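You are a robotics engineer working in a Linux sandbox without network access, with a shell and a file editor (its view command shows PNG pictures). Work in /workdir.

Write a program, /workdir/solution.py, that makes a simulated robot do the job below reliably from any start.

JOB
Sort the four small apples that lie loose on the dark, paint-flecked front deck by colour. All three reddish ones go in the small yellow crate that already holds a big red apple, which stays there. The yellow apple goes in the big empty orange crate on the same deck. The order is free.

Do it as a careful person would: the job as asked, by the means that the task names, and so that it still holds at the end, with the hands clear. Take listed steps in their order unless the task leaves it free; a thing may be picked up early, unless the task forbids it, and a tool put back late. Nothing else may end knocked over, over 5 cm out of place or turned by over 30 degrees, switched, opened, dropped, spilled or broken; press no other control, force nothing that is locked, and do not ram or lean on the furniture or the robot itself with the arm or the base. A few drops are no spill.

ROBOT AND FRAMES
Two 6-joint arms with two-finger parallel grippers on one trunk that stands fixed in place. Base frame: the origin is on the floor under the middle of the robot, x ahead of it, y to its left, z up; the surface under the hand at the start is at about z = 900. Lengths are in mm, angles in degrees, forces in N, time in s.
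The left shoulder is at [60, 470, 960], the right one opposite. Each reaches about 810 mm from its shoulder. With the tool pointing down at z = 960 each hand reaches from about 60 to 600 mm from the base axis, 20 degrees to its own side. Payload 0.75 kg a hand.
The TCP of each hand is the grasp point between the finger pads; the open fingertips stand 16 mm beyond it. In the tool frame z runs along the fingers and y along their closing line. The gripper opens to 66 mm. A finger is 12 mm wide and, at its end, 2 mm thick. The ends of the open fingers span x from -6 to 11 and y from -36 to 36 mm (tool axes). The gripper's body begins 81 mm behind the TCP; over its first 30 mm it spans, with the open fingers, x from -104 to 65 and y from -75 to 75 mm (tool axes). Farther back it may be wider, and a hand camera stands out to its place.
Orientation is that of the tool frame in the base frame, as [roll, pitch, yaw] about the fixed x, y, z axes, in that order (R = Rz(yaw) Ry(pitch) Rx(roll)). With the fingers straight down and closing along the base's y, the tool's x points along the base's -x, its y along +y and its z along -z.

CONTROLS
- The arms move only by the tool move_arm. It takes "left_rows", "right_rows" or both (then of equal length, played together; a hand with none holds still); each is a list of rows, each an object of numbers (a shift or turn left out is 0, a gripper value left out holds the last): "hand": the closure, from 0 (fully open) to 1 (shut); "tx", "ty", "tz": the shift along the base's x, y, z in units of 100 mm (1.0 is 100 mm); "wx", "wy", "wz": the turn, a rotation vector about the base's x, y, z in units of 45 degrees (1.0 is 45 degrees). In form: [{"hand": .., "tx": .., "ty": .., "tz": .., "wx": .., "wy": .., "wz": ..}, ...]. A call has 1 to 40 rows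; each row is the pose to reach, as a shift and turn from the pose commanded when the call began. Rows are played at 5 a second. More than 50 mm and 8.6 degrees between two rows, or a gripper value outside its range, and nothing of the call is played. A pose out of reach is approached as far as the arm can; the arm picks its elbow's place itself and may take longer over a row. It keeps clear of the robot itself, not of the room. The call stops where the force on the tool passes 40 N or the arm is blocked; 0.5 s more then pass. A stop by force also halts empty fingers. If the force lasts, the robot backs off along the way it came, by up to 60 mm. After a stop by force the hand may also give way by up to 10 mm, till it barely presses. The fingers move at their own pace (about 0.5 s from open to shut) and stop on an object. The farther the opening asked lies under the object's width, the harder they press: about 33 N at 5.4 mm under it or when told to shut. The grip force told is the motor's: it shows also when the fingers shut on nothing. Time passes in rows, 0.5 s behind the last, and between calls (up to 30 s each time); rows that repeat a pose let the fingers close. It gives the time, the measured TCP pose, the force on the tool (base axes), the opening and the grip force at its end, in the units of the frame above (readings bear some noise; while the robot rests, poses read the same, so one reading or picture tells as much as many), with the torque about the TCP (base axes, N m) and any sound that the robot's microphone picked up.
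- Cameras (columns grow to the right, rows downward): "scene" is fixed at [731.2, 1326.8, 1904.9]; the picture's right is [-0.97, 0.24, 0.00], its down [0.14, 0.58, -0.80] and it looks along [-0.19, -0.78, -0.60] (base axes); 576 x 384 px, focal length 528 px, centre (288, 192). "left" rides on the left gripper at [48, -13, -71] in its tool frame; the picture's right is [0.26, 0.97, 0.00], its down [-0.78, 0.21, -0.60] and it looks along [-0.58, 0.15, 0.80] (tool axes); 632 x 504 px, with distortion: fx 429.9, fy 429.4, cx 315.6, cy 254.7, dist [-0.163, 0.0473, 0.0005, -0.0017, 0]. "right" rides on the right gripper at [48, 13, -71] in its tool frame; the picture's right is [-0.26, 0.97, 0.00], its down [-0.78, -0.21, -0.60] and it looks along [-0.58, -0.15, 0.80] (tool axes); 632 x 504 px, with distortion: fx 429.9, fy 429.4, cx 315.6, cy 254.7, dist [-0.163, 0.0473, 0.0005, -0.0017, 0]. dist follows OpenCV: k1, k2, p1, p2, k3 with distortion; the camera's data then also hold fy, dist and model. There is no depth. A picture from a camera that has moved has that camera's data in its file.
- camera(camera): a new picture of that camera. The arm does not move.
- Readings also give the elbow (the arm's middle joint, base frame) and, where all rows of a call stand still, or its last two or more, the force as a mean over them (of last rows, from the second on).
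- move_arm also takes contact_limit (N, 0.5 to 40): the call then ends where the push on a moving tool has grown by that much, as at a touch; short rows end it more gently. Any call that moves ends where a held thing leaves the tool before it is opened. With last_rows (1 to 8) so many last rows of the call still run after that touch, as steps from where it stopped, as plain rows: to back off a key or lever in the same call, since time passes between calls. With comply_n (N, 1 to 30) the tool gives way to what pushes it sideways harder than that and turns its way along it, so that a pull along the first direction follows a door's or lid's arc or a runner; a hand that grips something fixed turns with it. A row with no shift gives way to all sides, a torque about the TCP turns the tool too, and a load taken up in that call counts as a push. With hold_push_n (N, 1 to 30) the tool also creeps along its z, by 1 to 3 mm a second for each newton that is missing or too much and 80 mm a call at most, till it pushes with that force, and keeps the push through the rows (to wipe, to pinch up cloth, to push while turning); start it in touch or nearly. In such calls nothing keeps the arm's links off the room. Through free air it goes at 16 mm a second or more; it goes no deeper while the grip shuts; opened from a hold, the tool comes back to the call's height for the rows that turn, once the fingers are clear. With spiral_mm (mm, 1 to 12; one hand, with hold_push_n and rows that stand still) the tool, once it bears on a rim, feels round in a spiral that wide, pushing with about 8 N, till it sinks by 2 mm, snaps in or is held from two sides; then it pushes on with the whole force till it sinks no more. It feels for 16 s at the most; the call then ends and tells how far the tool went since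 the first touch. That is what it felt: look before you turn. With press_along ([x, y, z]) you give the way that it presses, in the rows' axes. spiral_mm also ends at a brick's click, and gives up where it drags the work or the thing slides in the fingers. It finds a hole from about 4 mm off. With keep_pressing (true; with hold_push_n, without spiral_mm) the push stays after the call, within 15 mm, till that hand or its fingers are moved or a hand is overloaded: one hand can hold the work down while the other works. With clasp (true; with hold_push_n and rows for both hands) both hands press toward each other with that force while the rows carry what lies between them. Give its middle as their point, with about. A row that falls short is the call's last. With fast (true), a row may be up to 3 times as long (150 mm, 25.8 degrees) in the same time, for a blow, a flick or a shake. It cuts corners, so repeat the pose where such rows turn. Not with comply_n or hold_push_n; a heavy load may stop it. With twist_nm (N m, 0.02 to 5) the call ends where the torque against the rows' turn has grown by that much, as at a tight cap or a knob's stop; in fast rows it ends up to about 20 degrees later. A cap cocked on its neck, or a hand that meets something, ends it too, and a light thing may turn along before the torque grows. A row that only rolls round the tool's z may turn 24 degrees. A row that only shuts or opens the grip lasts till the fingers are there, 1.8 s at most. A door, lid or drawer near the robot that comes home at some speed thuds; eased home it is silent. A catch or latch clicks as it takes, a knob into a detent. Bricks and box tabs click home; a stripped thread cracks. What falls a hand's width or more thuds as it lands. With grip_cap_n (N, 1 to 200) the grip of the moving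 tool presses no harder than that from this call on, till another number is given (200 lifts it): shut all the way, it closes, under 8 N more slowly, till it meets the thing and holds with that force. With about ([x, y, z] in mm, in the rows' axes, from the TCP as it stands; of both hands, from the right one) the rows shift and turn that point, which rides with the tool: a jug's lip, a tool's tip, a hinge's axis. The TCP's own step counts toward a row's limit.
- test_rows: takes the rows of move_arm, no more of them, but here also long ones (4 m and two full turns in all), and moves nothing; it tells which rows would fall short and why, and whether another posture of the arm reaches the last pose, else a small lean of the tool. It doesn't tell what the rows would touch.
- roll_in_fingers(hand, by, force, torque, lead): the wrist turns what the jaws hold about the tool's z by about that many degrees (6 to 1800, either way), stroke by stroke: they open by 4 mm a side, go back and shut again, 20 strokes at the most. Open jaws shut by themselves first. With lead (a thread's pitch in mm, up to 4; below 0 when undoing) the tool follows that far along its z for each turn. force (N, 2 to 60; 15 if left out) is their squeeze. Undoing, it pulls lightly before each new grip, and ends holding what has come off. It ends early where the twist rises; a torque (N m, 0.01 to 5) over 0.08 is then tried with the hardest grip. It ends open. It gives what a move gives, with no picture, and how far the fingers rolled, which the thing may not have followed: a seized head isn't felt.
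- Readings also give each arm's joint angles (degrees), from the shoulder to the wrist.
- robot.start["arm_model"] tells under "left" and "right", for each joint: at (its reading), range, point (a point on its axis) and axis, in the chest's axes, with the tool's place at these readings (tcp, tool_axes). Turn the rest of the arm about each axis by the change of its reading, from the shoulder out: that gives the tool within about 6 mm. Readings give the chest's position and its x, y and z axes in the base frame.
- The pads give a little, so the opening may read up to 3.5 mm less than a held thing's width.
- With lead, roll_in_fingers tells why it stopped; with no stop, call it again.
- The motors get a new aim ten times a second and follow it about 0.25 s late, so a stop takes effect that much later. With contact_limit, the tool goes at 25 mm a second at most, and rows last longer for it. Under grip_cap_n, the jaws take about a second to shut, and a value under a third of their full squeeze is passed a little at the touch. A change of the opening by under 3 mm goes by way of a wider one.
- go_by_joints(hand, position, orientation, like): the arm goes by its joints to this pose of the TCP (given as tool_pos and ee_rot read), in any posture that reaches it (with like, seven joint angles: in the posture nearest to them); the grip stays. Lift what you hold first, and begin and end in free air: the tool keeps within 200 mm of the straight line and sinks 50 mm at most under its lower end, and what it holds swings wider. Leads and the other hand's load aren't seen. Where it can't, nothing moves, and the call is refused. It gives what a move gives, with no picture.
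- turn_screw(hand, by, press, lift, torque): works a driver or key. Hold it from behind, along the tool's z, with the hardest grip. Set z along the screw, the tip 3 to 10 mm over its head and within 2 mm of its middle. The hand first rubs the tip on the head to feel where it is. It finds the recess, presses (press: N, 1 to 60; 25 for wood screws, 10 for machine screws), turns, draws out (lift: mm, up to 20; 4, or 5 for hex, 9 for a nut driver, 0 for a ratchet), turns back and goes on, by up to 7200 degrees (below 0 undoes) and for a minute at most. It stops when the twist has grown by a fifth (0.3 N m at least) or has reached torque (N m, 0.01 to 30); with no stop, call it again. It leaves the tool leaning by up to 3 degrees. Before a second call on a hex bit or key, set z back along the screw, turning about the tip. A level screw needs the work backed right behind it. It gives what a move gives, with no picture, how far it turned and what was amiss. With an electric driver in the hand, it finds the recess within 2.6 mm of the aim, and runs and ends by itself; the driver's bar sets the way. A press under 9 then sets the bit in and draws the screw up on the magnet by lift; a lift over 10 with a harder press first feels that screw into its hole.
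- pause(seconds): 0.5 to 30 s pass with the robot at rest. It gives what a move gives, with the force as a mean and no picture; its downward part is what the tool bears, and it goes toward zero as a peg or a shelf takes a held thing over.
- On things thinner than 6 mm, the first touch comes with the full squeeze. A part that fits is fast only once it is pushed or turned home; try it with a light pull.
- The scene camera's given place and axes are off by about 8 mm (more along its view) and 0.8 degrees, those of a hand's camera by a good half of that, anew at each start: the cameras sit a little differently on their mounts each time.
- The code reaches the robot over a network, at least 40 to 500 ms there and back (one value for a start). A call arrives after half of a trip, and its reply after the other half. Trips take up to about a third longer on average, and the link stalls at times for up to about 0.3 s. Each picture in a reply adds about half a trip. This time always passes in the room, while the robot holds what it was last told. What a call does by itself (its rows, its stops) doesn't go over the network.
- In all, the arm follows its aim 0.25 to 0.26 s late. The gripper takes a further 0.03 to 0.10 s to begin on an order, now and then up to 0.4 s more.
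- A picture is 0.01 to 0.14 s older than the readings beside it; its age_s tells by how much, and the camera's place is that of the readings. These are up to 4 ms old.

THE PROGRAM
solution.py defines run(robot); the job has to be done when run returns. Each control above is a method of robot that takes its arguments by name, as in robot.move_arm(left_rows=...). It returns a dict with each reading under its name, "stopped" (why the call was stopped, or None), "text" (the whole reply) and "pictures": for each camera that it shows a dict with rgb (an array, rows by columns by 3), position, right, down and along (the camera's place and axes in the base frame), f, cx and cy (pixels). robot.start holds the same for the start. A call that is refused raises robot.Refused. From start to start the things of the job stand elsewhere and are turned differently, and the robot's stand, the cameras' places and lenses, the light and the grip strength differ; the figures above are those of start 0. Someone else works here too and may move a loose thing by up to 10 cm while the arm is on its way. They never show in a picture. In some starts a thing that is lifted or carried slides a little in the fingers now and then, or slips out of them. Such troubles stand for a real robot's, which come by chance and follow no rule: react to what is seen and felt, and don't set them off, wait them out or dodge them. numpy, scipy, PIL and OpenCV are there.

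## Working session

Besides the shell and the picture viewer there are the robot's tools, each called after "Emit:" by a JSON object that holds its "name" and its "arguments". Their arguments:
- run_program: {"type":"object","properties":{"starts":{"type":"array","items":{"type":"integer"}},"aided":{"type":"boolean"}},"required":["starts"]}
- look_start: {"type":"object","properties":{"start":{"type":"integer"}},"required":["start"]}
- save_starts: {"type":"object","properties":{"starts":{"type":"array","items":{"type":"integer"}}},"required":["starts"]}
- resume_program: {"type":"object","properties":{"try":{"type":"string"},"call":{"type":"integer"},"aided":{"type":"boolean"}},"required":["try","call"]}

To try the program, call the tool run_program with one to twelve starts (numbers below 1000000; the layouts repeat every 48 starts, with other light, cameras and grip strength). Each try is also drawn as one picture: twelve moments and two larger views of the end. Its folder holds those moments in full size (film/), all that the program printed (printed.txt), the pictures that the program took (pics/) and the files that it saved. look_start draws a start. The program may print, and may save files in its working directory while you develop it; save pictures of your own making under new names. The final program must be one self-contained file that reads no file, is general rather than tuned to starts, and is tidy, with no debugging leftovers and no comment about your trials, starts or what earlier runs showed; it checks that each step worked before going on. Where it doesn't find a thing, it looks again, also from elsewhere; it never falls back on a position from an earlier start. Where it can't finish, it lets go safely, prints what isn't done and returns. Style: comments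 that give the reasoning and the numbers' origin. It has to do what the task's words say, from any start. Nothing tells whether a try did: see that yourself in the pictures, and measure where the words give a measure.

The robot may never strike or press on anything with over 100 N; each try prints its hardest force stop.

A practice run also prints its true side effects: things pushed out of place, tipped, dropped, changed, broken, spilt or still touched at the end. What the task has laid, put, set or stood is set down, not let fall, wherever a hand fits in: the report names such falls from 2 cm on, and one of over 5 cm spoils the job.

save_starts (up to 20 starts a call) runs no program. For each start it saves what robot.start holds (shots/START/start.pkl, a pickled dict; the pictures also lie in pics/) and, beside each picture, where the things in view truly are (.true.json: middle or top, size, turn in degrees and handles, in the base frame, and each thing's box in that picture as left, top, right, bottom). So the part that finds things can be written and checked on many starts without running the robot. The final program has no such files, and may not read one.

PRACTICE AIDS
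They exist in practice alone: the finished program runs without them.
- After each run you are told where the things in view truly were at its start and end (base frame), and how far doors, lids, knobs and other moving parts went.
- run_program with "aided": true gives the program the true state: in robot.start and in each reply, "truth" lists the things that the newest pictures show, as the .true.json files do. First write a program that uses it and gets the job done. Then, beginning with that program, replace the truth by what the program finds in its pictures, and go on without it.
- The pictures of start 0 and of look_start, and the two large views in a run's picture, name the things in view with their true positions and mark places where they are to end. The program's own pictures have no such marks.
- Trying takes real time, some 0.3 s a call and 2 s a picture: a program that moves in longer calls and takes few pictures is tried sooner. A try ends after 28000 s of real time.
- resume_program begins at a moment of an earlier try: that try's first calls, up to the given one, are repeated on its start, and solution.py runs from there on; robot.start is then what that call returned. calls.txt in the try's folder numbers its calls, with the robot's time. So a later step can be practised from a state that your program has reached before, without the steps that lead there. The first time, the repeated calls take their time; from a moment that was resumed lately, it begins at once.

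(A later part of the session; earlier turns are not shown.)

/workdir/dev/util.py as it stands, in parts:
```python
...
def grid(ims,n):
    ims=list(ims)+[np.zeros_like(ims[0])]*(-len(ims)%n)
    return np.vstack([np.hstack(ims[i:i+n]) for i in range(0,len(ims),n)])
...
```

View /tmp/end024a.png

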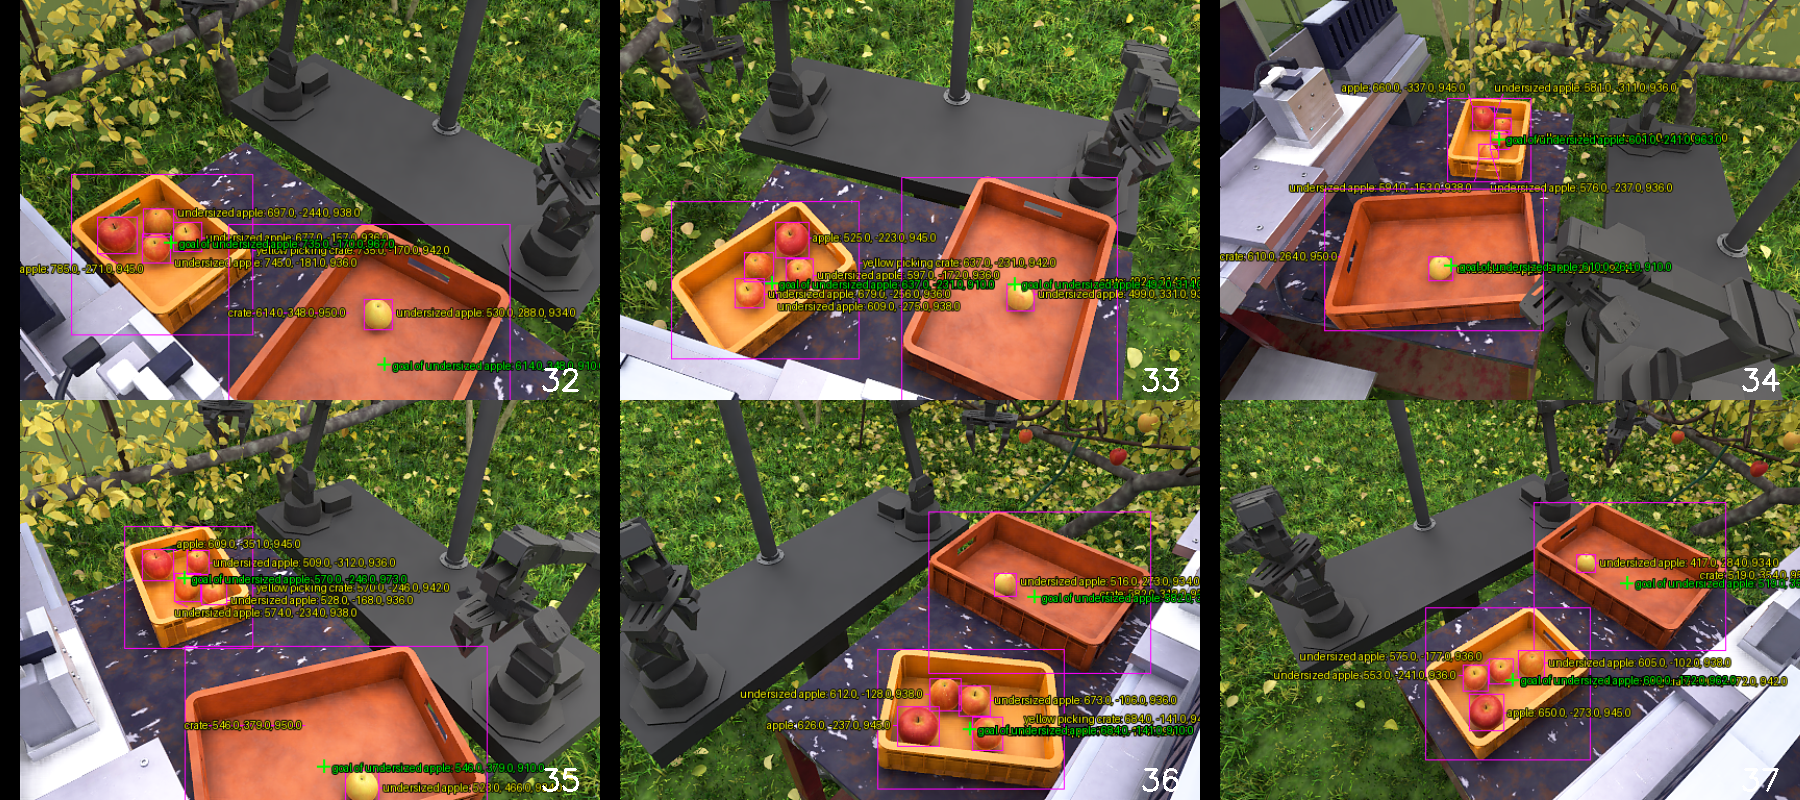

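View /tmp/end024b.png

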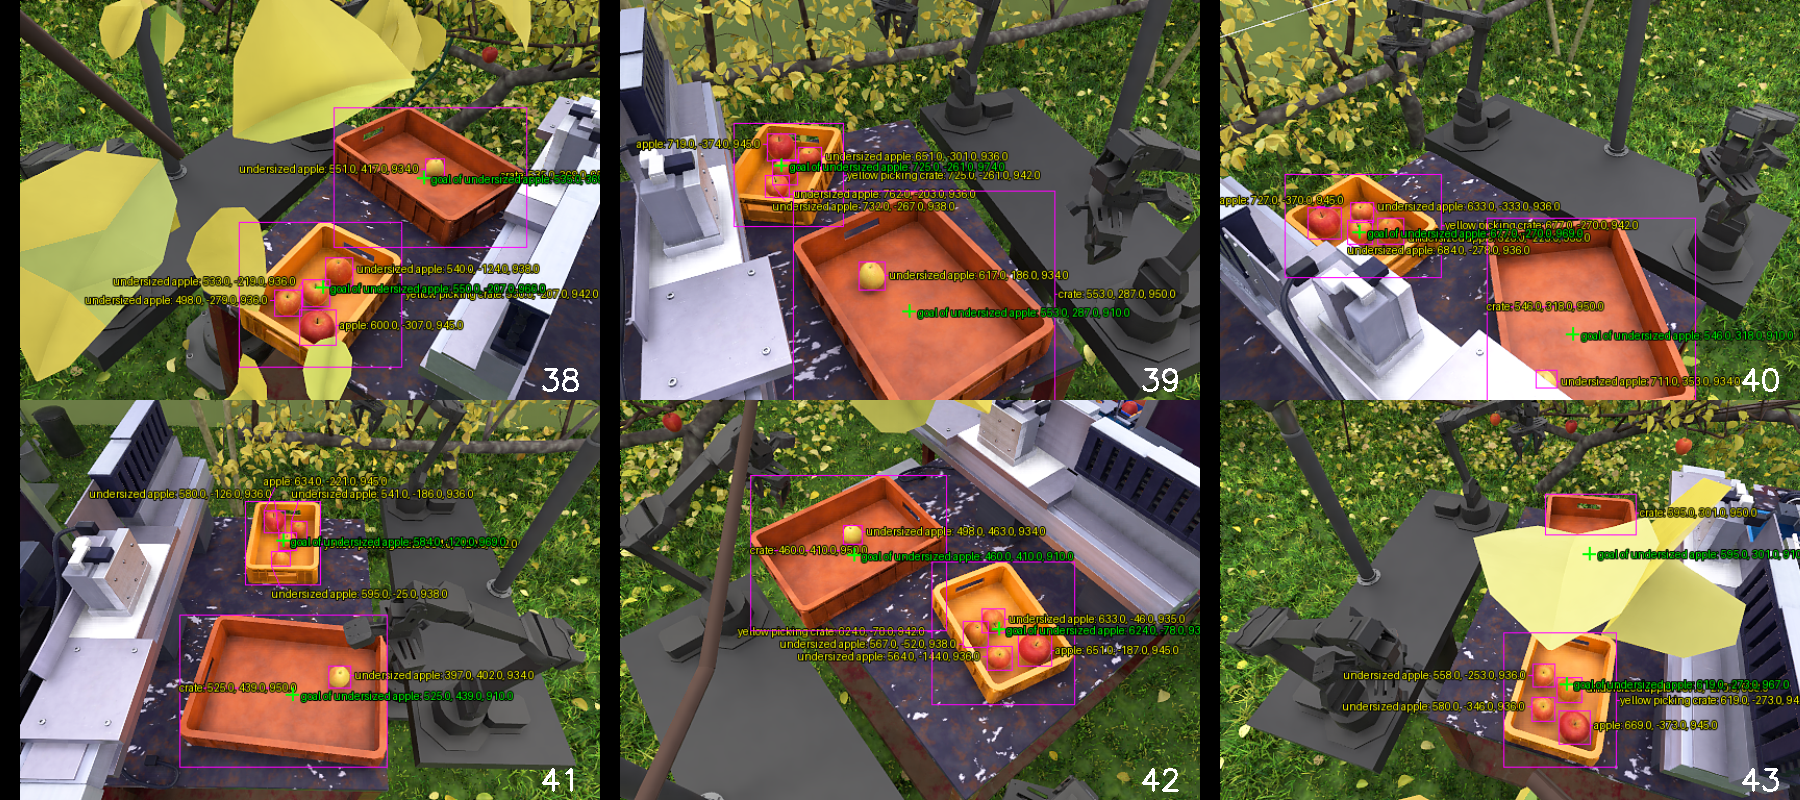

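View /workdir/runs/024_start43/film.png

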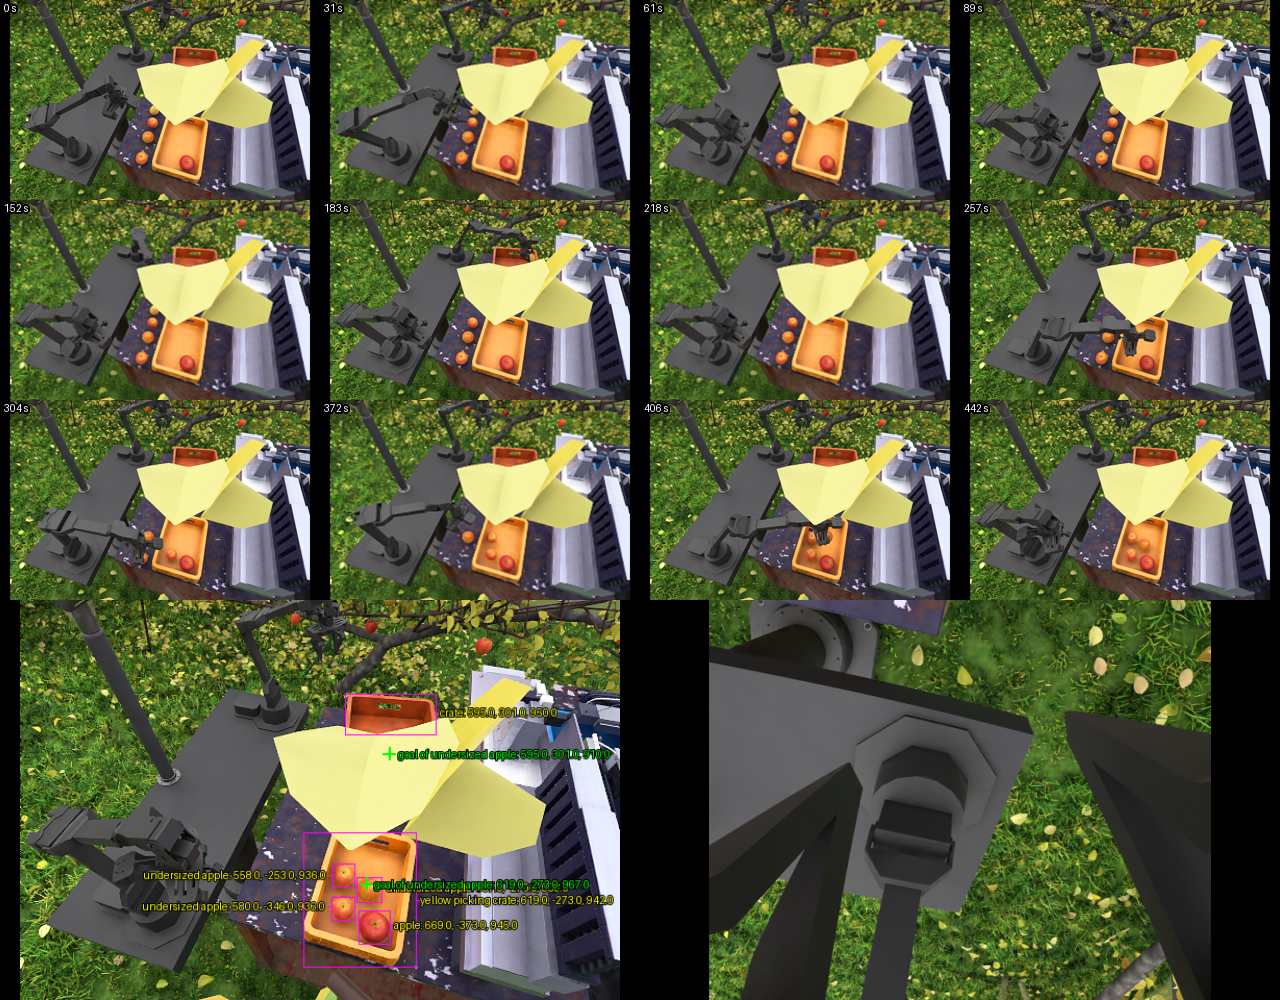

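Emit:
{"name": "run_program", "arguments": {"starts": [44,45,46,47,50123,61207,72311,83419,94531,105643,116757,127861], "aided": false}}

```text
start 44: the program ran to its end; ended at 342 s after 152 calls; force stops 0; side effects: none; picture: runs/025_start44/film.png
truly, at the start (base frame, mm): undersized apple middle [408.0, -89.0, 929.0], turned 129.0 degrees; yellow picking crate middle [600.0, -197.0, 942.0], turned 90.0 degrees; undersized apple middle [408.0, -298.0, 929.0], turned 111.0 degrees; undersized apple middle [398.0, -189.0, 931.0], turned 171.0 degrees; undersized apple middle [374.0, -1.0, 927.0], turned 172.0 degrees; crate middle [513.0, 478.0, 950.0], turned 4.0 degrees; apple middle [650.0, -298.0, 945.0], turned 90.0 degrees
truly, at the end (base frame, mm): undersized apple middle [542.0, -186.0, 936.0], turned 104.0 degrees; yellow picking crate middle [600.0, -197.0, 942.0], turned 90.0 degrees; undersized apple middle [570.0, -263.0, 936.0], turned 67.0 degrees; undersized apple middle [621.0, -188.0, 938.0], turned -134.0 degrees; undersized apple middle [524.0, 484.0, 934.0], turned -120.0 degrees; crate middle [513.0, 478.0, 950.0], turned 4.0 degrees; apple middle [650.0, -298.0, 945.0], turned 90.0 degrees
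All four apples are sorted.

start 45: the program ran to its end; ended at 405 s after 154 calls; force stops 0; side effects: none; picture: runs/025_start45/film.png
truly, at the start (base frame, mm): undersized apple middle [420.0, -81.0, 929.0], turned 90.0 degrees; yellow picking crate middle [648.0, -166.0, 942.0], turned 82.0 degrees; undersized apple middle [412.0, -268.0, 929.0], turned 79.0 degrees; undersized apple middle [434.0, -172.0, 931.0], turned 52.0 degrees; undersized apple middle [409.0, 17.0, 927.0], turned 90.0 degrees; crate middle [573.0, 281.0, 950.0], turned -1.0 degrees; apple middle [684.0, -272.0, 945.0], turned 82.0 degrees
truly, at the end (base frame, mm): undersized apple middle [574.0, -225.0, 936.0], turned 15.0 degrees; yellow picking crate middle [648.0, -166.0, 942.0], turned 82.0 degrees; undersized apple middle [662.0, -165.0, 936.0], turned 64.0 degrees; undersized apple middle [612.0, -122.0, 938.0], turned 29.0 degrees; undersized apple middle [597.0, 230.0, 934.0], turned 113.0 degrees; crate middle [573.0, 281.0, 950.0], turned -1.0 degrees; apple middle [684.0, -272.0, 945.0], turned 82.0 degrees
All four apples are sorted.

start 46: the program ran to its end; ended at 342 s after 152 calls; force stops 0; side effects: none; picture: runs/025_start46/film.png
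truly, at the start (base frame, mm): undersized apple middle [368.0, -81.0, 929.0], turned 168.0 degrees; yellow picking crate middle [550.0, -171.0, 942.0], turned 90.0 degrees; undersized apple middle [347.0, -305.0, 929.0], turned 125.0 degrees; undersized apple middle [367.0, -207.0, 931.0], turned -17.0 degrees; undersized apple middle [367.0, 22.0, 927.0], turned 73.0 degrees; crate middle [544.0, 374.0, 950.0], turned -74.0 degrees; apple middle [600.0, -272.0, 945.0], turned 90.0 degrees
truly, at the end (base frame, mm): undersized apple middle [513.0, -245.0, 936.0], turned 170.0 degrees; yellow picking crate middle [550.0, -171.0, 942.0], turned 90.0 degrees; undersized apple middle [498.0, -146.0, 936.0], turned 107.0 degrees; undersized apple middle [592.0, -149.0, 938.0], turned 50.0 degrees; undersized apple middle [494.0, 338.0, 934.0], turned 115.0 degrees; crate middle [544.0, 374.0, 950.0], turned -74.0 degrees; apple middle [600.0, -272.0, 945.0], turned 90.0 degrees
All four apples are sorted.

start 47: the program ran to its end; ended at 394 s after 156 calls; force stops 0; side effects: none; picture: runs/025_start47/film.png
truly, at the start (base frame, mm): undersized apple middle [495.0, -81.0, 929.0], turned -130.0 degrees; yellow picking crate middle [689.0, -151.0, 942.0], turned 86.0 degrees; undersized apple middle [495.0, -287.0, 929.0], turned -82.0 degrees; undersized apple middle [480.0, -180.0, 931.0], turned 90.0 degrees; undersized apple middle [473.0, 34.0, 927.0], turned -62.0 degrees; crate middle [547.0, 416.0, 950.0], turned -73.0 degrees; apple middle [732.0, -255.0, 945.0], turned 86.0 degrees
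truly, at the end (base frame, mm): undersized apple middle [641.0, -229.0, 936.0], turned -131.0 degrees; yellow picking crate middle [689.0, -151.0, 942.0], turned 86.0 degrees; undersized apple middle [705.0, -92.0, 936.0], turned -62.0 degrees; undersized apple middle [700.0, -160.0, 938.0], turned 55.0 degrees; undersized apple middle [648.0, 386.0, 934.0], turned -20.0 degrees; crate middle [547.0, 416.0, 950.0], turned -73.0 degrees; apple middle [732.0, -255.0, 945.0], turned 86.0 degrees
All four apples are sorted.

start 50123: the program ran to its end; ended at 380 s after 162 calls; force stops 0; side effects: none; picture: runs/025_start50123/film.png
truly, at the start (base frame, mm): undersized apple middle [462.0, -11.0, 929.0], turned 83.0 degrees; yellow picking crate middle [692.0, -120.0, 942.0], turned 90.0 degrees; undersized apple middle [454.0, -257.0, 929.0], turned 21.0 degrees; undersized apple middle [465.0, -125.0, 931.0], turned 145.0 degrees; undersized apple middle [484.0, 97.0, 927.0], turned 56.0 degrees; crate middle [664.0, 383.0, 950.0], turned 0.0 degrees; apple middle [742.0, -221.0, 945.0], turned 90.0 degrees
truly, at the end (base frame, mm): undersized apple middle [705.0, -113.0, 936.0], turned 42.0 degrees; yellow picking crate middle [692.0, -120.0, 942.0], turned 90.0 degrees; undersized apple middle [646.0, -164.0, 936.0], turned -90.0 degrees; undersized apple middle [638.0, -5.0, 938.0], turned 48.0 degrees; undersized apple middle [554.0, 404.0, 934.0], turned 81.0 degrees; crate middle [664.0, 383.0, 950.0], turned 0.0 degrees; apple middle [742.0, -221.0, 945.0], turned 90.0 degrees
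a closer look shows no red apple there
All four apples are sorted.

start 61207: the program ran to its end; ended at 362 s after 154 calls; force stops 0; side effects: none; picture: runs/025_start61207/film.png
truly, at the start (base frame, mm): undersized apple middle [404.0, -73.0, 929.0], turned 179.0 degrees; yellow picking crate middle [600.0, -161.0, 942.0], turned 90.0 degrees; undersized apple middle [403.0, -283.0, 929.0], turned 67.0 degrees; undersized apple middle [417.0, -168.0, 931.0], turned 43.0 degrees; undersized apple middle [398.0, 14.0, 927.0], turned -160.0 degrees; crate middle [612.0, 305.0, 950.0], turned -10.0 degrees; apple middle [650.0, -261.0, 945.0], turned 90.0 degrees
truly, at the end (base frame, mm): undersized apple middle [556.0, -236.0, 936.0], turned -150.0 degrees; yellow picking crate middle [600.0, -161.0, 942.0], turned 90.0 degrees; undersized apple middle [581.0, -179.0, 936.0], turned 78.0 degrees; undersized apple middle [618.0, -93.0, 938.0], turned 70.0 degrees; undersized apple middle [491.0, 373.0, 934.0], turned -111.0 degrees; crate middle [612.0, 305.0, 950.0], turned -10.0 degrees; apple middle [650.0, -261.0, 945.0], turned 90.0 degrees
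the apple has slid by 6 mm in the fingers
All four apples are sorted.

start 72311: the program ran to its end; ended at 354 s after 157 calls; force stops 0; side effects: none; picture: runs/025_start72311/film.png
truly, at the start (base frame, mm): undersized apple middle [372.0, -51.0, 929.0], turned 61.0 degrees; yellow picking crate middle [600.0, -136.0, 942.0], turned 90.0 degrees; undersized apple middle [399.0, -275.0, 929.0], turned -15.0 degrees; undersized apple middle [372.0, -148.0, 931.0], turned 167.0 degrees; undersized apple middle [379.0, 73.0, 927.0], turned -169.0 degrees; crate middle [527.0, 341.0, 950.0], turned -2.0 degrees; apple middle [650.0, -236.0, 945.0], turned 90.0 degrees
truly, at the end (base frame, mm): undersized apple middle [543.0, -208.0, 936.0], turned 9.0 degrees; yellow picking crate middle [600.0, -136.0, 942.0], turned 90.0 degrees; undersized apple middle [575.0, -142.0, 936.0], turned 5.0 degrees; undersized apple middle [618.0, -70.0, 938.0], turned 69.0 degrees; undersized apple middle [484.0, 314.0, 934.0], turned -149.0 degrees; crate middle [527.0, 341.0, 950.0], turned -2.0 degrees; apple middle [650.0, -236.0, 945.0], turned 90.0 degrees
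the apple has slid by 9 mm in the fingers
All four apples are sorted.

start 83419: the program ran to its end; ended at 376 s after 158 calls; force stops 0; side effects: none; picture: runs/025_start83419/film.png
truly, at the start (base frame, mm): undersized apple middle [422.0, -186.0, 929.0], turned -31.0 degrees; yellow picking crate middle [619.0, -273.0, 942.0], turned 90.0 degrees; undersized apple middle [433.0, -409.0, 929.0], turned 120.0 degrees; undersized apple middle [424.0, -281.0, 931.0], turned 14.0 degrees; undersized apple middle [401.0, -89.0, 927.0], turned 13.0 degrees; crate middle [595.0, 301.0, 950.0], turned 100.0 degrees; apple middle [670.0, -373.0, 945.0], turned 90.0 degrees
truly, at the end (base frame, mm): undersized apple middle [587.0, -334.0, 936.0], turned -74.0 degrees; yellow picking crate middle [619.0, -273.0, 942.0], turned 90.0 degrees; undersized apple middle [600.0, -268.0, 936.0], turned 156.0 degrees; undersized apple middle [604.0, -192.0, 938.0], turned 76.0 degrees; undersized apple middle [613.0, 166.0, 934.0], turned 42.0 degrees; crate middle [595.0, 301.0, 950.0], turned 100.0 degrees; apple middle [670.0, -373.0, 945.0], turned 90.0 degrees
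the apple has slid by 4 mm in the fingers
All four apples are sorted.

start 94531: the program ran to its end; ended at 348 s after 157 calls; force stops 0; side effects: none; picture: runs/025_start94531/film.png
truly, at the start (base frame, mm): undersized apple middle [340.0, 54.0, 929.0], turned -37.0 degrees; yellow picking crate middle [634.0, -20.0, 942.0], turned 49.0 degrees; undersized apple middle [344.0, -186.0, 929.0], turned 87.0 degrees; undersized apple middle [367.0, -67.0, 931.0], turned 11.0 degrees; undersized apple middle [363.0, 152.0, 927.0], turned -149.0 degrees; crate middle [518.0, 483.0, 950.0], turned 170.0 degrees; apple middle [605.0, -129.0, 945.0], turned 49.0 degrees
truly, at the end (base frame, mm): undersized apple middle [662.0, -12.0, 936.0], turned -70.0 degrees; yellow picking crate middle [634.0, -20.0, 942.0], turned 49.0 degrees; undersized apple middle [580.0, -24.0, 936.0], turned 114.0 degrees; undersized apple middle [528.0, -59.0, 938.0], turned 82.0 degrees; undersized apple middle [445.0, 457.0, 934.0], turned -102.0 degrees; crate middle [518.0, 483.0, 950.0], turned 170.0 degrees; apple middle [605.0, -129.0, 945.0], turned 49.0 degrees
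All four apples are sorted.

start 105643: the program ran to its end; ended at 377 s after 156 calls; force stops 0; side effects: none; picture: runs/025_start105643/film.png
truly, at the start (base frame, mm): undersized apple middle [422.0, -186.0, 929.0], turned -31.0 degrees; yellow picking crate middle [619.0, -273.0, 942.0], turned 90.0 degrees; undersized apple middle [433.0, -409.0, 929.0], turned 120.0 degrees; undersized apple middle [424.0, -281.0, 931.0], turned 14.0 degrees; undersized apple middle [401.0, -89.0, 927.0], turned 13.0 degrees; crate middle [595.0, 301.0, 950.0], turned 100.0 degrees; apple middle [670.0, -373.0, 945.0], turned 90.0 degrees
truly, at the end (base frame, mm): undersized apple middle [587.0, -338.0, 936.0], turned -96.0 degrees; yellow picking crate middle [619.0, -273.0, 942.0], turned 90.0 degrees; undersized apple middle [583.0, -249.0, 936.0], turned 96.0 degrees; undersized apple middle [622.0, -180.0, 938.0], turned 63.0 degrees; undersized apple middle [634.0, 197.0, 934.0], turned 49.0 degrees; crate middle [595.0, 301.0, 950.0], turned 100.0 degrees; apple middle [670.0, -373.0, 945.0], turned 90.0 degrees
the apple has slid by 7 mm in the fingers
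All four apples are sorted.

start 116757: the program ran to its end; ended at 390 s after 163 calls; force stops 0; side effects: none; picture: runs/025_start116757/film.png
truly, at the start (base frame, mm): undersized apple middle [502.0, -90.0, 929.0], turned -96.0 degrees; yellow picking crate middle [700.0, -170.0, 942.0], turned 90.0 degrees; undersized apple middle [470.0, -282.0, 929.0], turned -118.0 degrees; undersized apple middle [502.0, -179.0, 931.0], turned 90.0 degrees; undersized apple middle [472.0, 69.0, 927.0], turned 149.0 degrees; crate middle [673.0, 357.0, 950.0], turned -174.0 degrees; apple middle [750.0, -270.0, 945.0], turned 90.0 degrees
truly, at the end (base frame, mm): undersized apple middle [708.0, -114.0, 936.0], turned -43.0 degrees; yellow picking crate middle [700.0, -170.0, 942.0], turned 90.0 degrees; undersized apple middle [698.0, -187.0, 936.0], turned -121.0 degrees; undersized apple middle [649.0, -245.0, 938.0], turned 24.0 degrees; undersized apple middle [561.0, 288.0, 934.0], turned 171.0 degrees; crate middle [673.0, 357.0, 950.0], turned -174.0 degrees; apple middle [750.0, -270.0, 945.0], turned 90.0 degrees
the apple has slid by 9 mm in the fingers
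All four apples are sorted.

start 127861: the program ran to its end; ended at 335 s after 152 calls; force stops 0; side effects: none; picture: runs/025_start127861/film.png
truly, at the start (base frame, mm): undersized apple middle [383.0, -81.0, 929.0], turned 4.0 degrees; yellow picking crate middle [600.0, -172.0, 942.0], turned 90.0 degrees; undersized apple middle [408.0, -300.0, 929.0], turned -142.0 degrees; undersized apple middle [417.0, -200.0, 931.0], turned 10.0 degrees; undersized apple middle [389.0, 7.0, 927.0], turned -152.0 degrees; crate middle [519.0, 354.0, 950.0], turned 9.0 degrees; apple middle [650.0, -272.0, 945.0], turned 90.0 degrees
truly, at the end (base frame, mm): undersized apple middle [539.0, -233.0, 936.0], turned -39.0 degrees; yellow picking crate middle [600.0, -172.0, 942.0], turned 90.0 degrees; undersized apple middle [587.0, -180.0, 936.0], turned -124.0 degrees; undersized apple middle [570.0, -95.0, 938.0], turned 42.0 degrees; undersized apple middle [566.0, 303.0, 934.0], turned -116.0 degrees; crate middle [519.0, 354.0, 950.0], turned 9.0 degrees; apple middle [650.0, -272.0, 945.0], turned 90.0 degrees
All four apples are sorted.
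```

```bash
cd /workdir && python3 -c "
import cv2,sys,glob,numpy as np
sys.path.insert(0,'dev')
import util
ims=[]
for d in ['runs/024_start43']+sorted(glob.glob('runs/025_start*'),key=lambda s:int(s.split('start')[1])):
    f=sorted(glob.glob(d+'/pics/*scene.png'))[-1]
    im=cv2.imread(f)
    cv2.putText(im,d.split('start')[1],(10,30),0,1,(255,255,255),2)
    ims.append(cv2.resize(im,(576,384)))
cv2.imwrite('/tmp/end025s.png',util.grid(ims,4))
ims=[]
for d in sorted(glob.glob('runs/025_start*'),key=lambda s:int(s.split('start')[1])):
    e=cv2.imread(d+'/film.png')[-400:,20:620].copy()
    cv2.putText(e,d.split('start')[1],(10,30),0,1,(255,255,255),2)
    ims.append(e)
cv2.imwrite('/tmp/end025.png',util.grid(ims,3))
"; grep -c slid runs/02[45]_start*/printed.txt | grep -v ':0'; cat runs/02[45]_start*/printed.txt | sort | uniq -c; for d in runs/025_start*; do cmp solution.py $d/solution.py; done; grep -n "open(\|DBG\|pickle\|imwrite\|truth" solution.py
```

```text
runs/024_start35/printed.txt:1
runs/024_start38/printed.txt:1
runs/024_start43/printed.txt:1
runs/025_start105643/printed.txt:1
runs/025_start116757/printed.txt:1
runs/025_start61207/printed.txt:1
runs/025_start72311/printed.txt:1
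runs/025_start83419/printed.txt:1
     24 All four apples are sorted.
      1 a closer look shows no red apple there
      3 the apple has slid by 4 mm in the fingers
      1 the apple has slid by 5 mm in the fingers
      1 the apple has slid by 6 mm in the fingers
      1 the apple has slid by 7 mm in the fingers
      2 the apple has slid by 9 mm in the fingers
```

View /tmp/end025s.png

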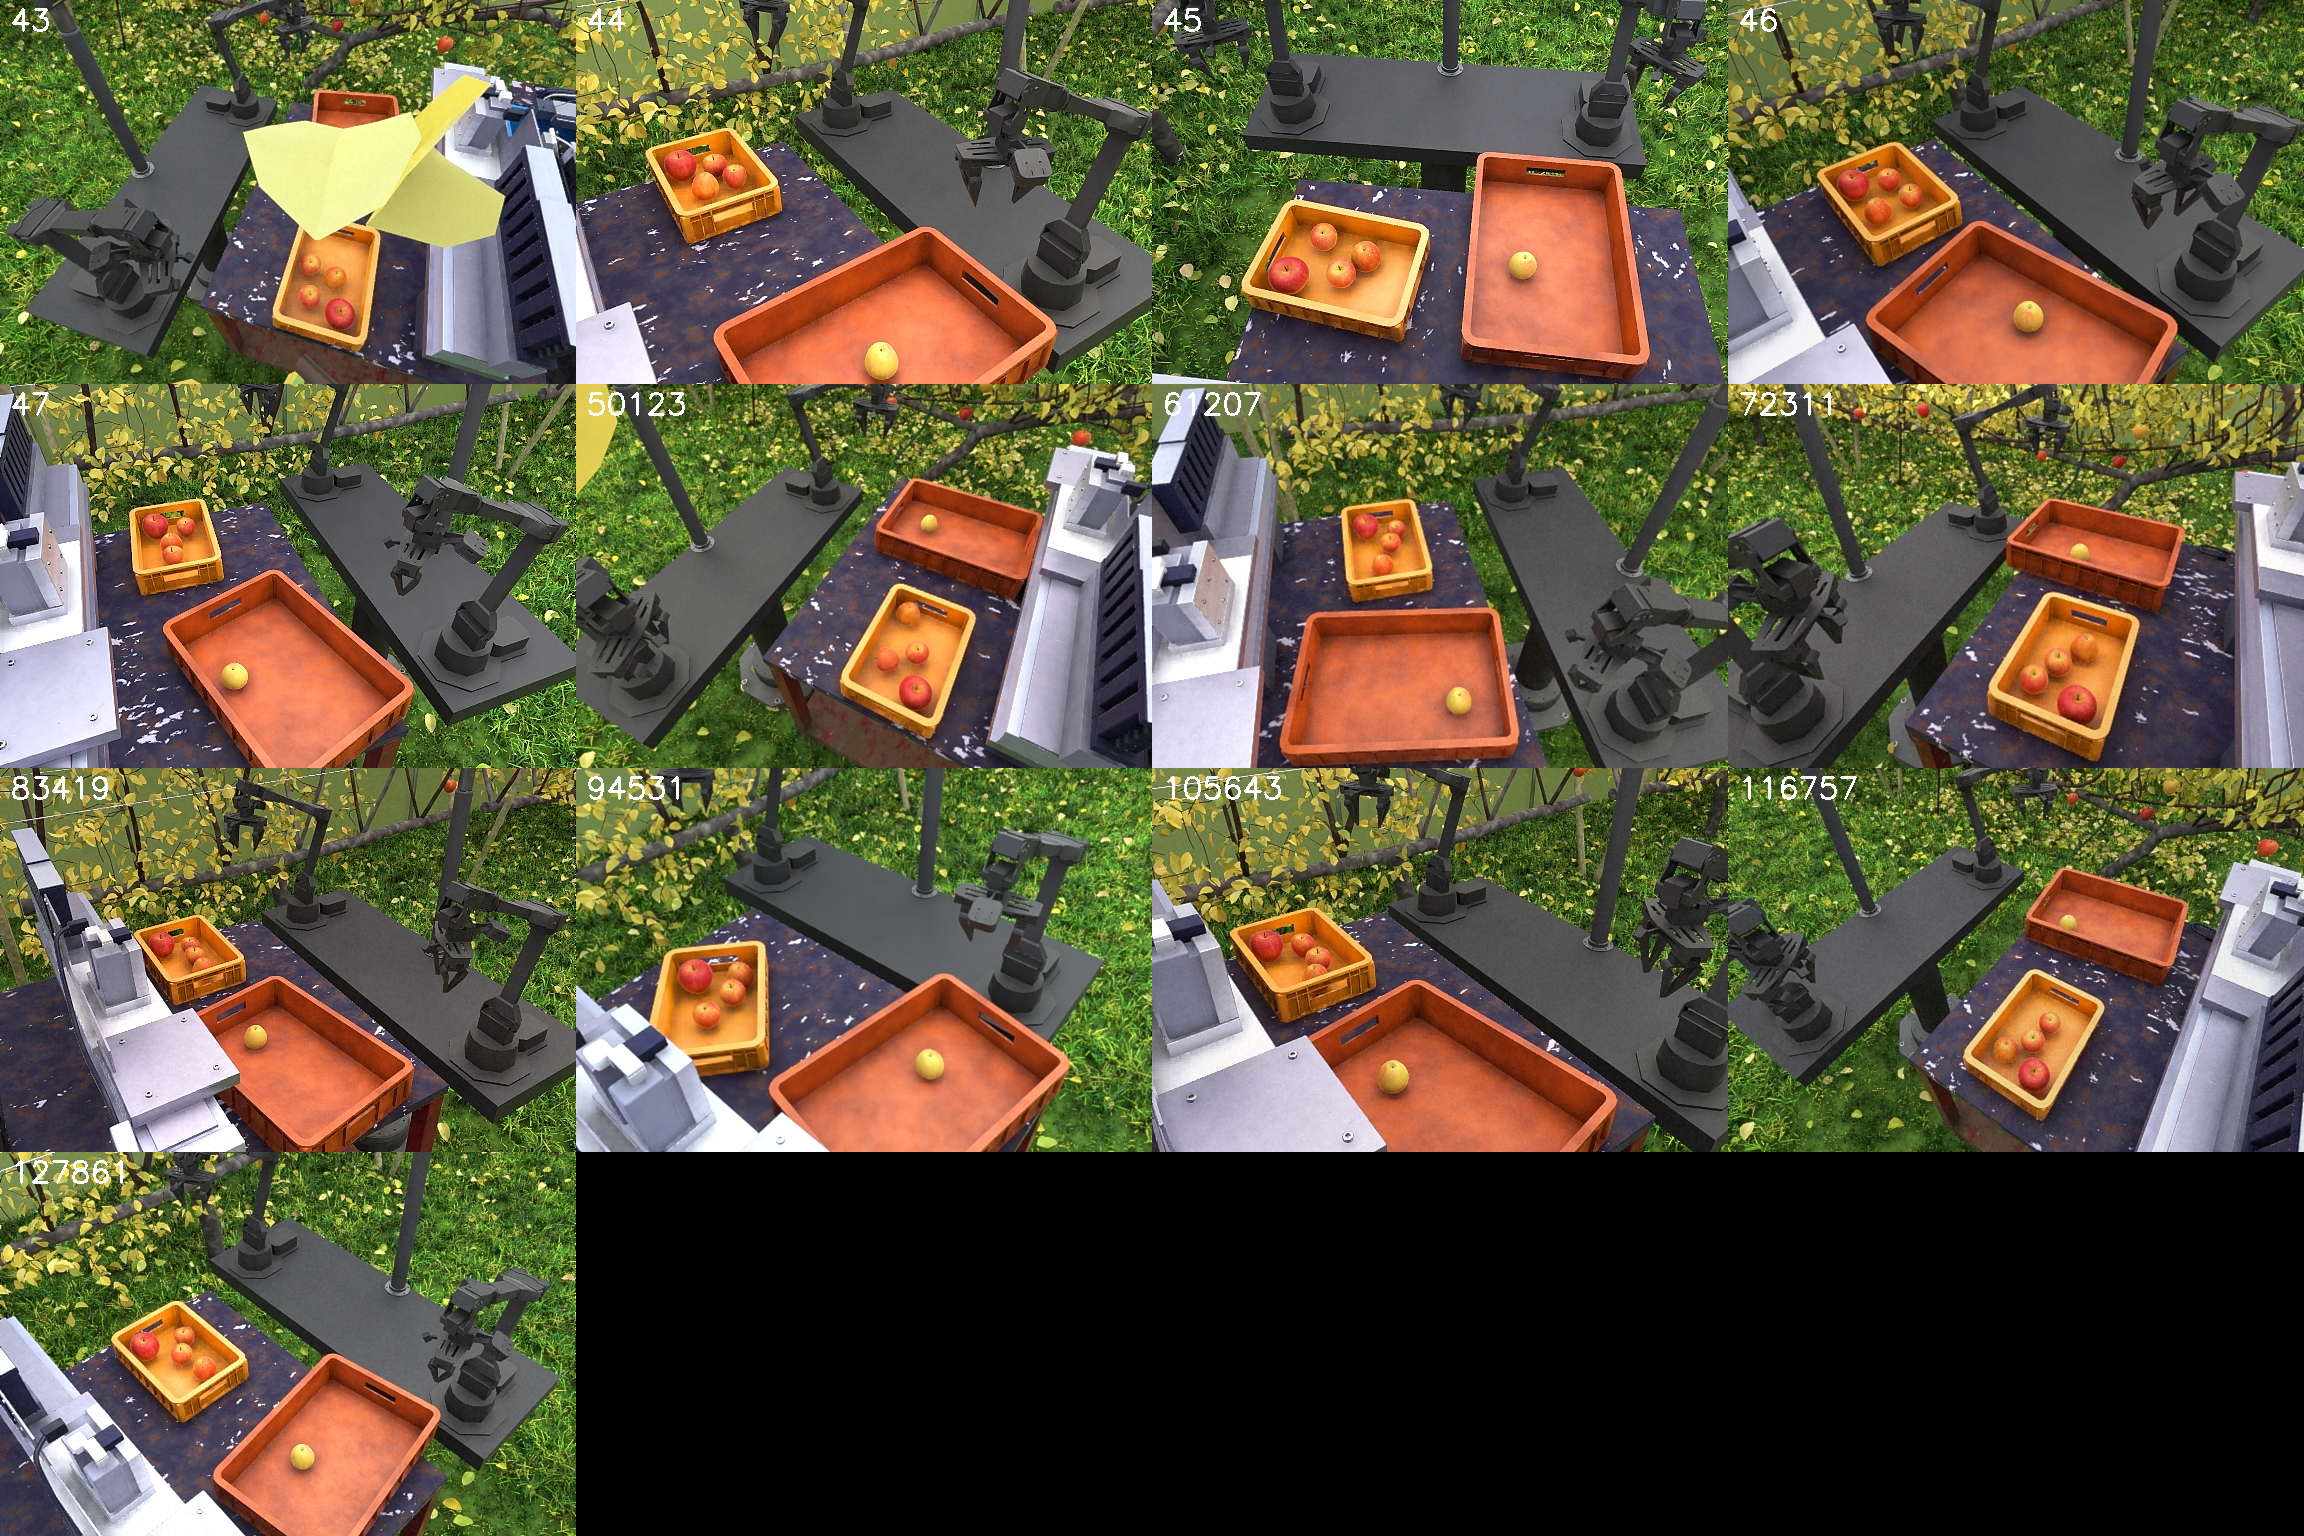

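View /tmp/end025.png

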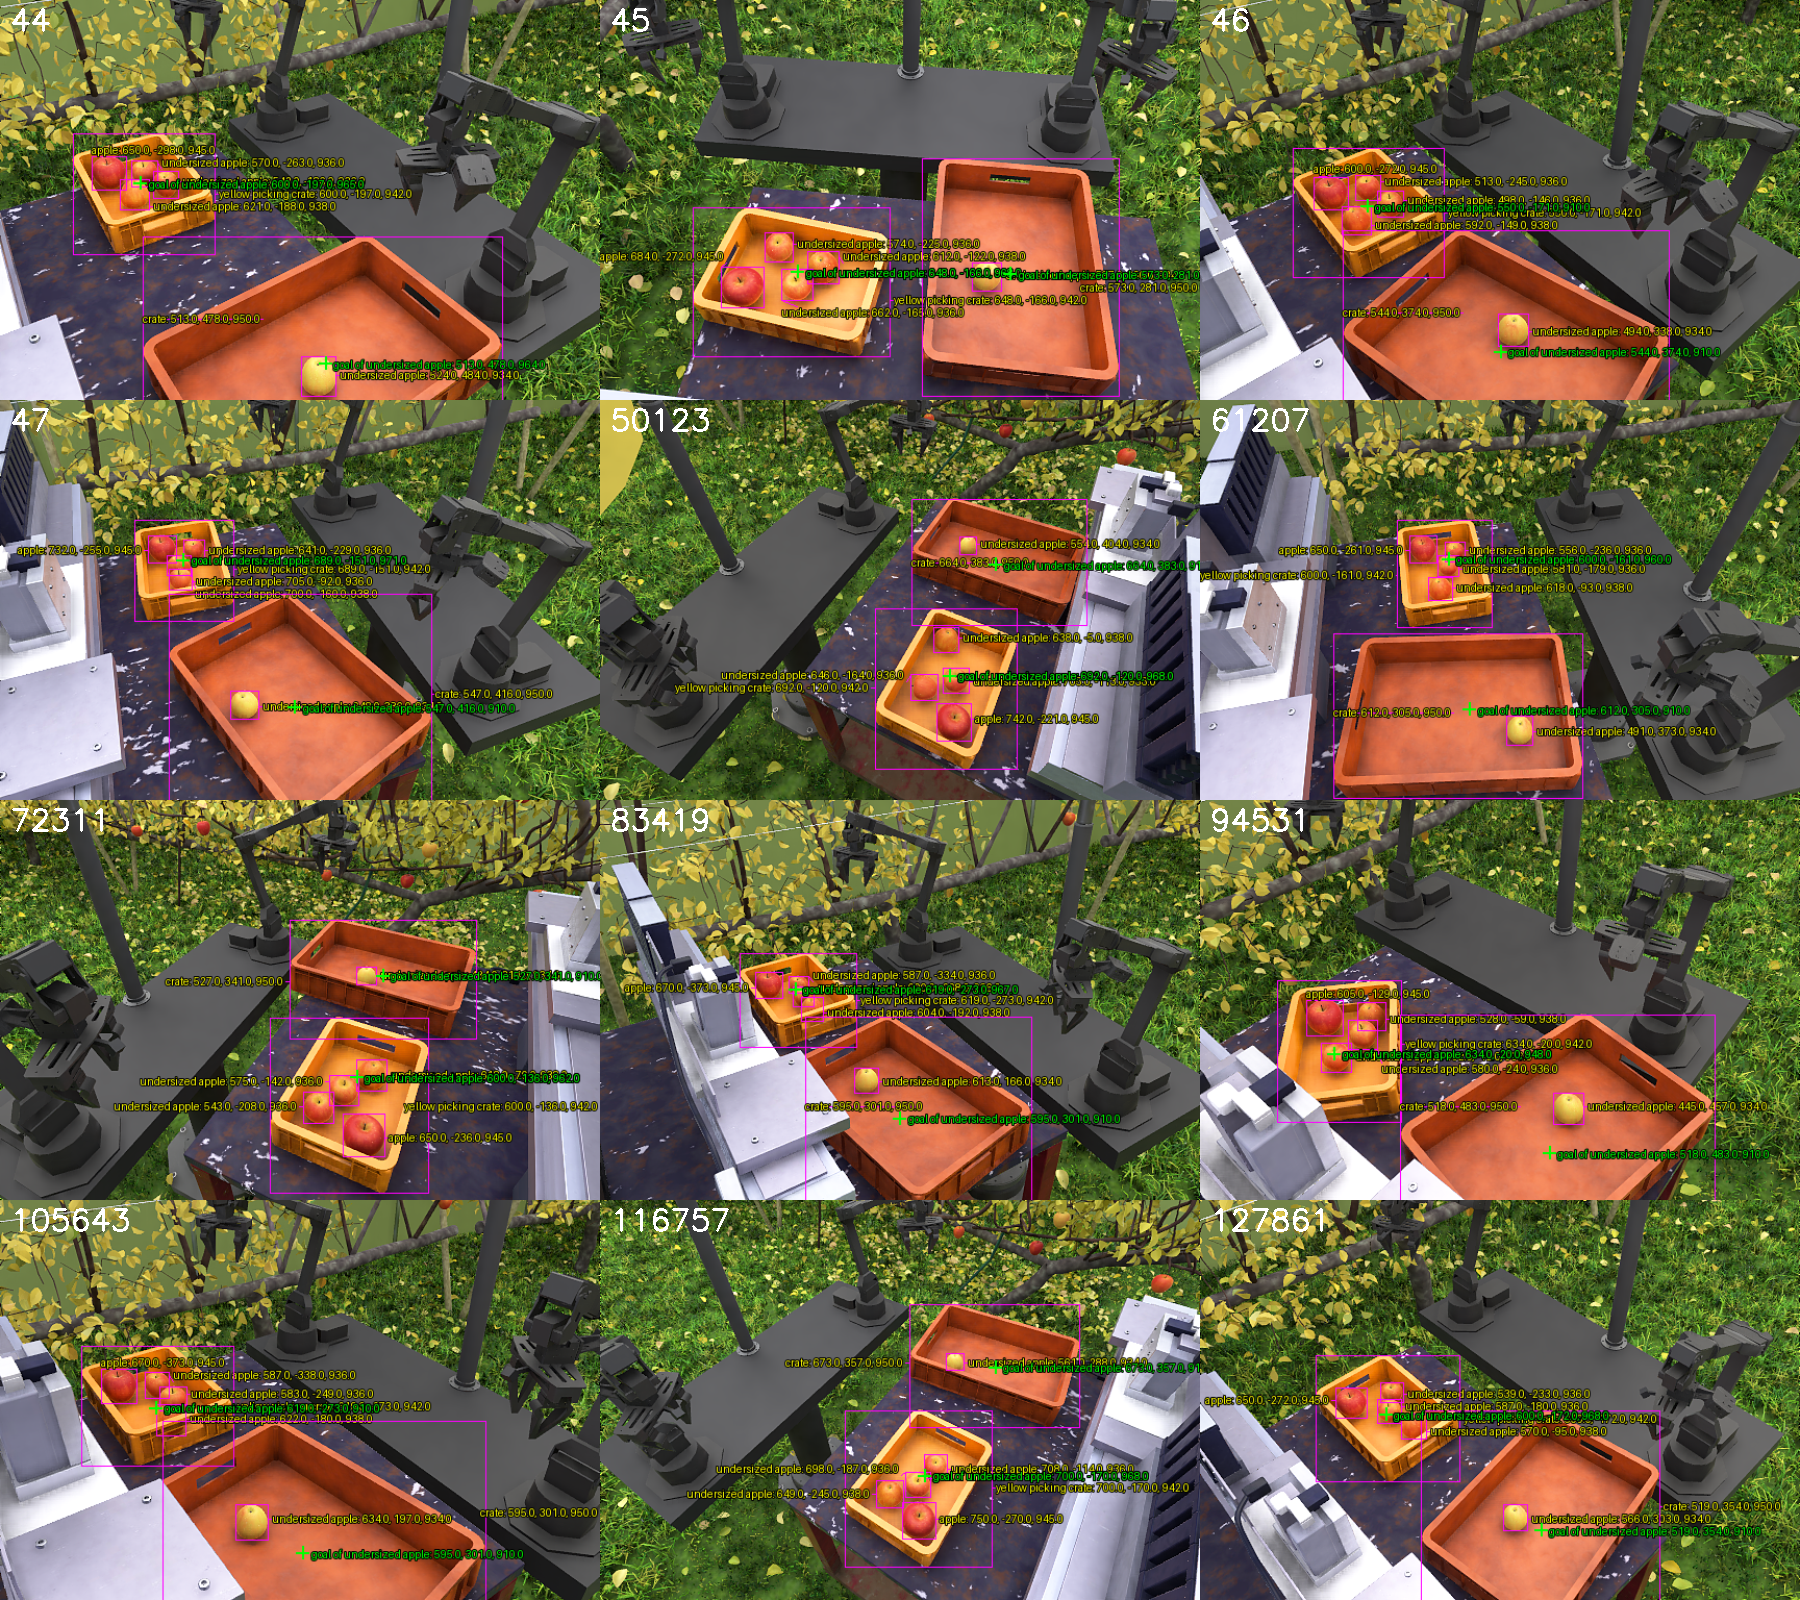

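```bash
cd /workdir && python3 -c "
import cv2,sys,glob,numpy as np
sys.path.insert(0,'dev')
import util
fs=sorted(glob.glob('runs/024_start43/pics/*left.png'))[-4:]
ims=[]
for f in fs:
    im=cv2.imread(f);cv2.putText(im,f.split('/')[-1],(10,30),0,1,(255,255,255),2);ims.append(im)
cv2.imwrite('/tmp/l43.png',cv2.resize(util.grid(ims,4),None,fx=.7,fy=.7))
"
```

```text
(no output)
```

View /tmp/l43.png

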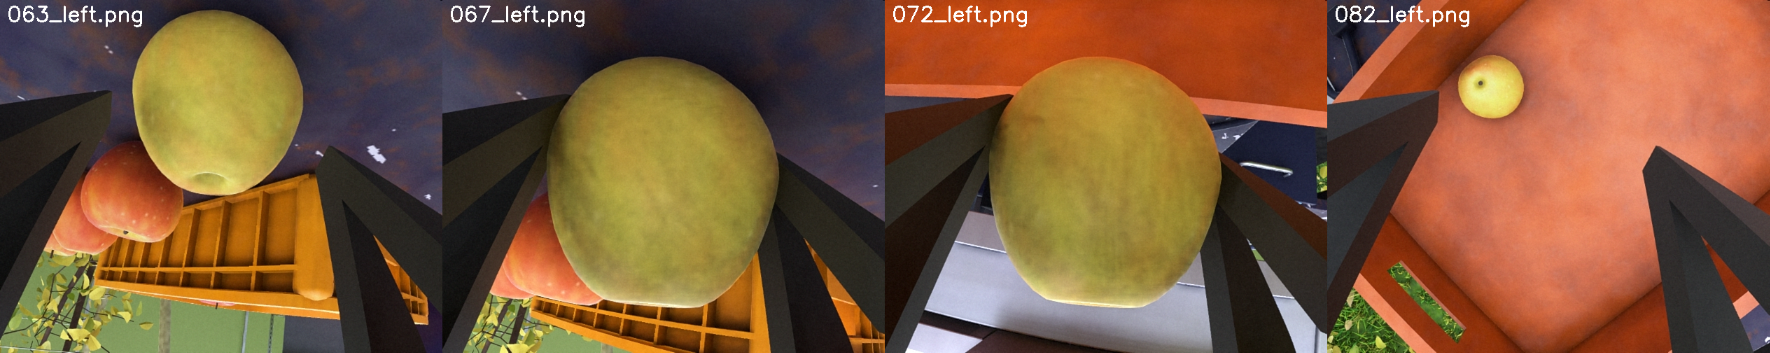

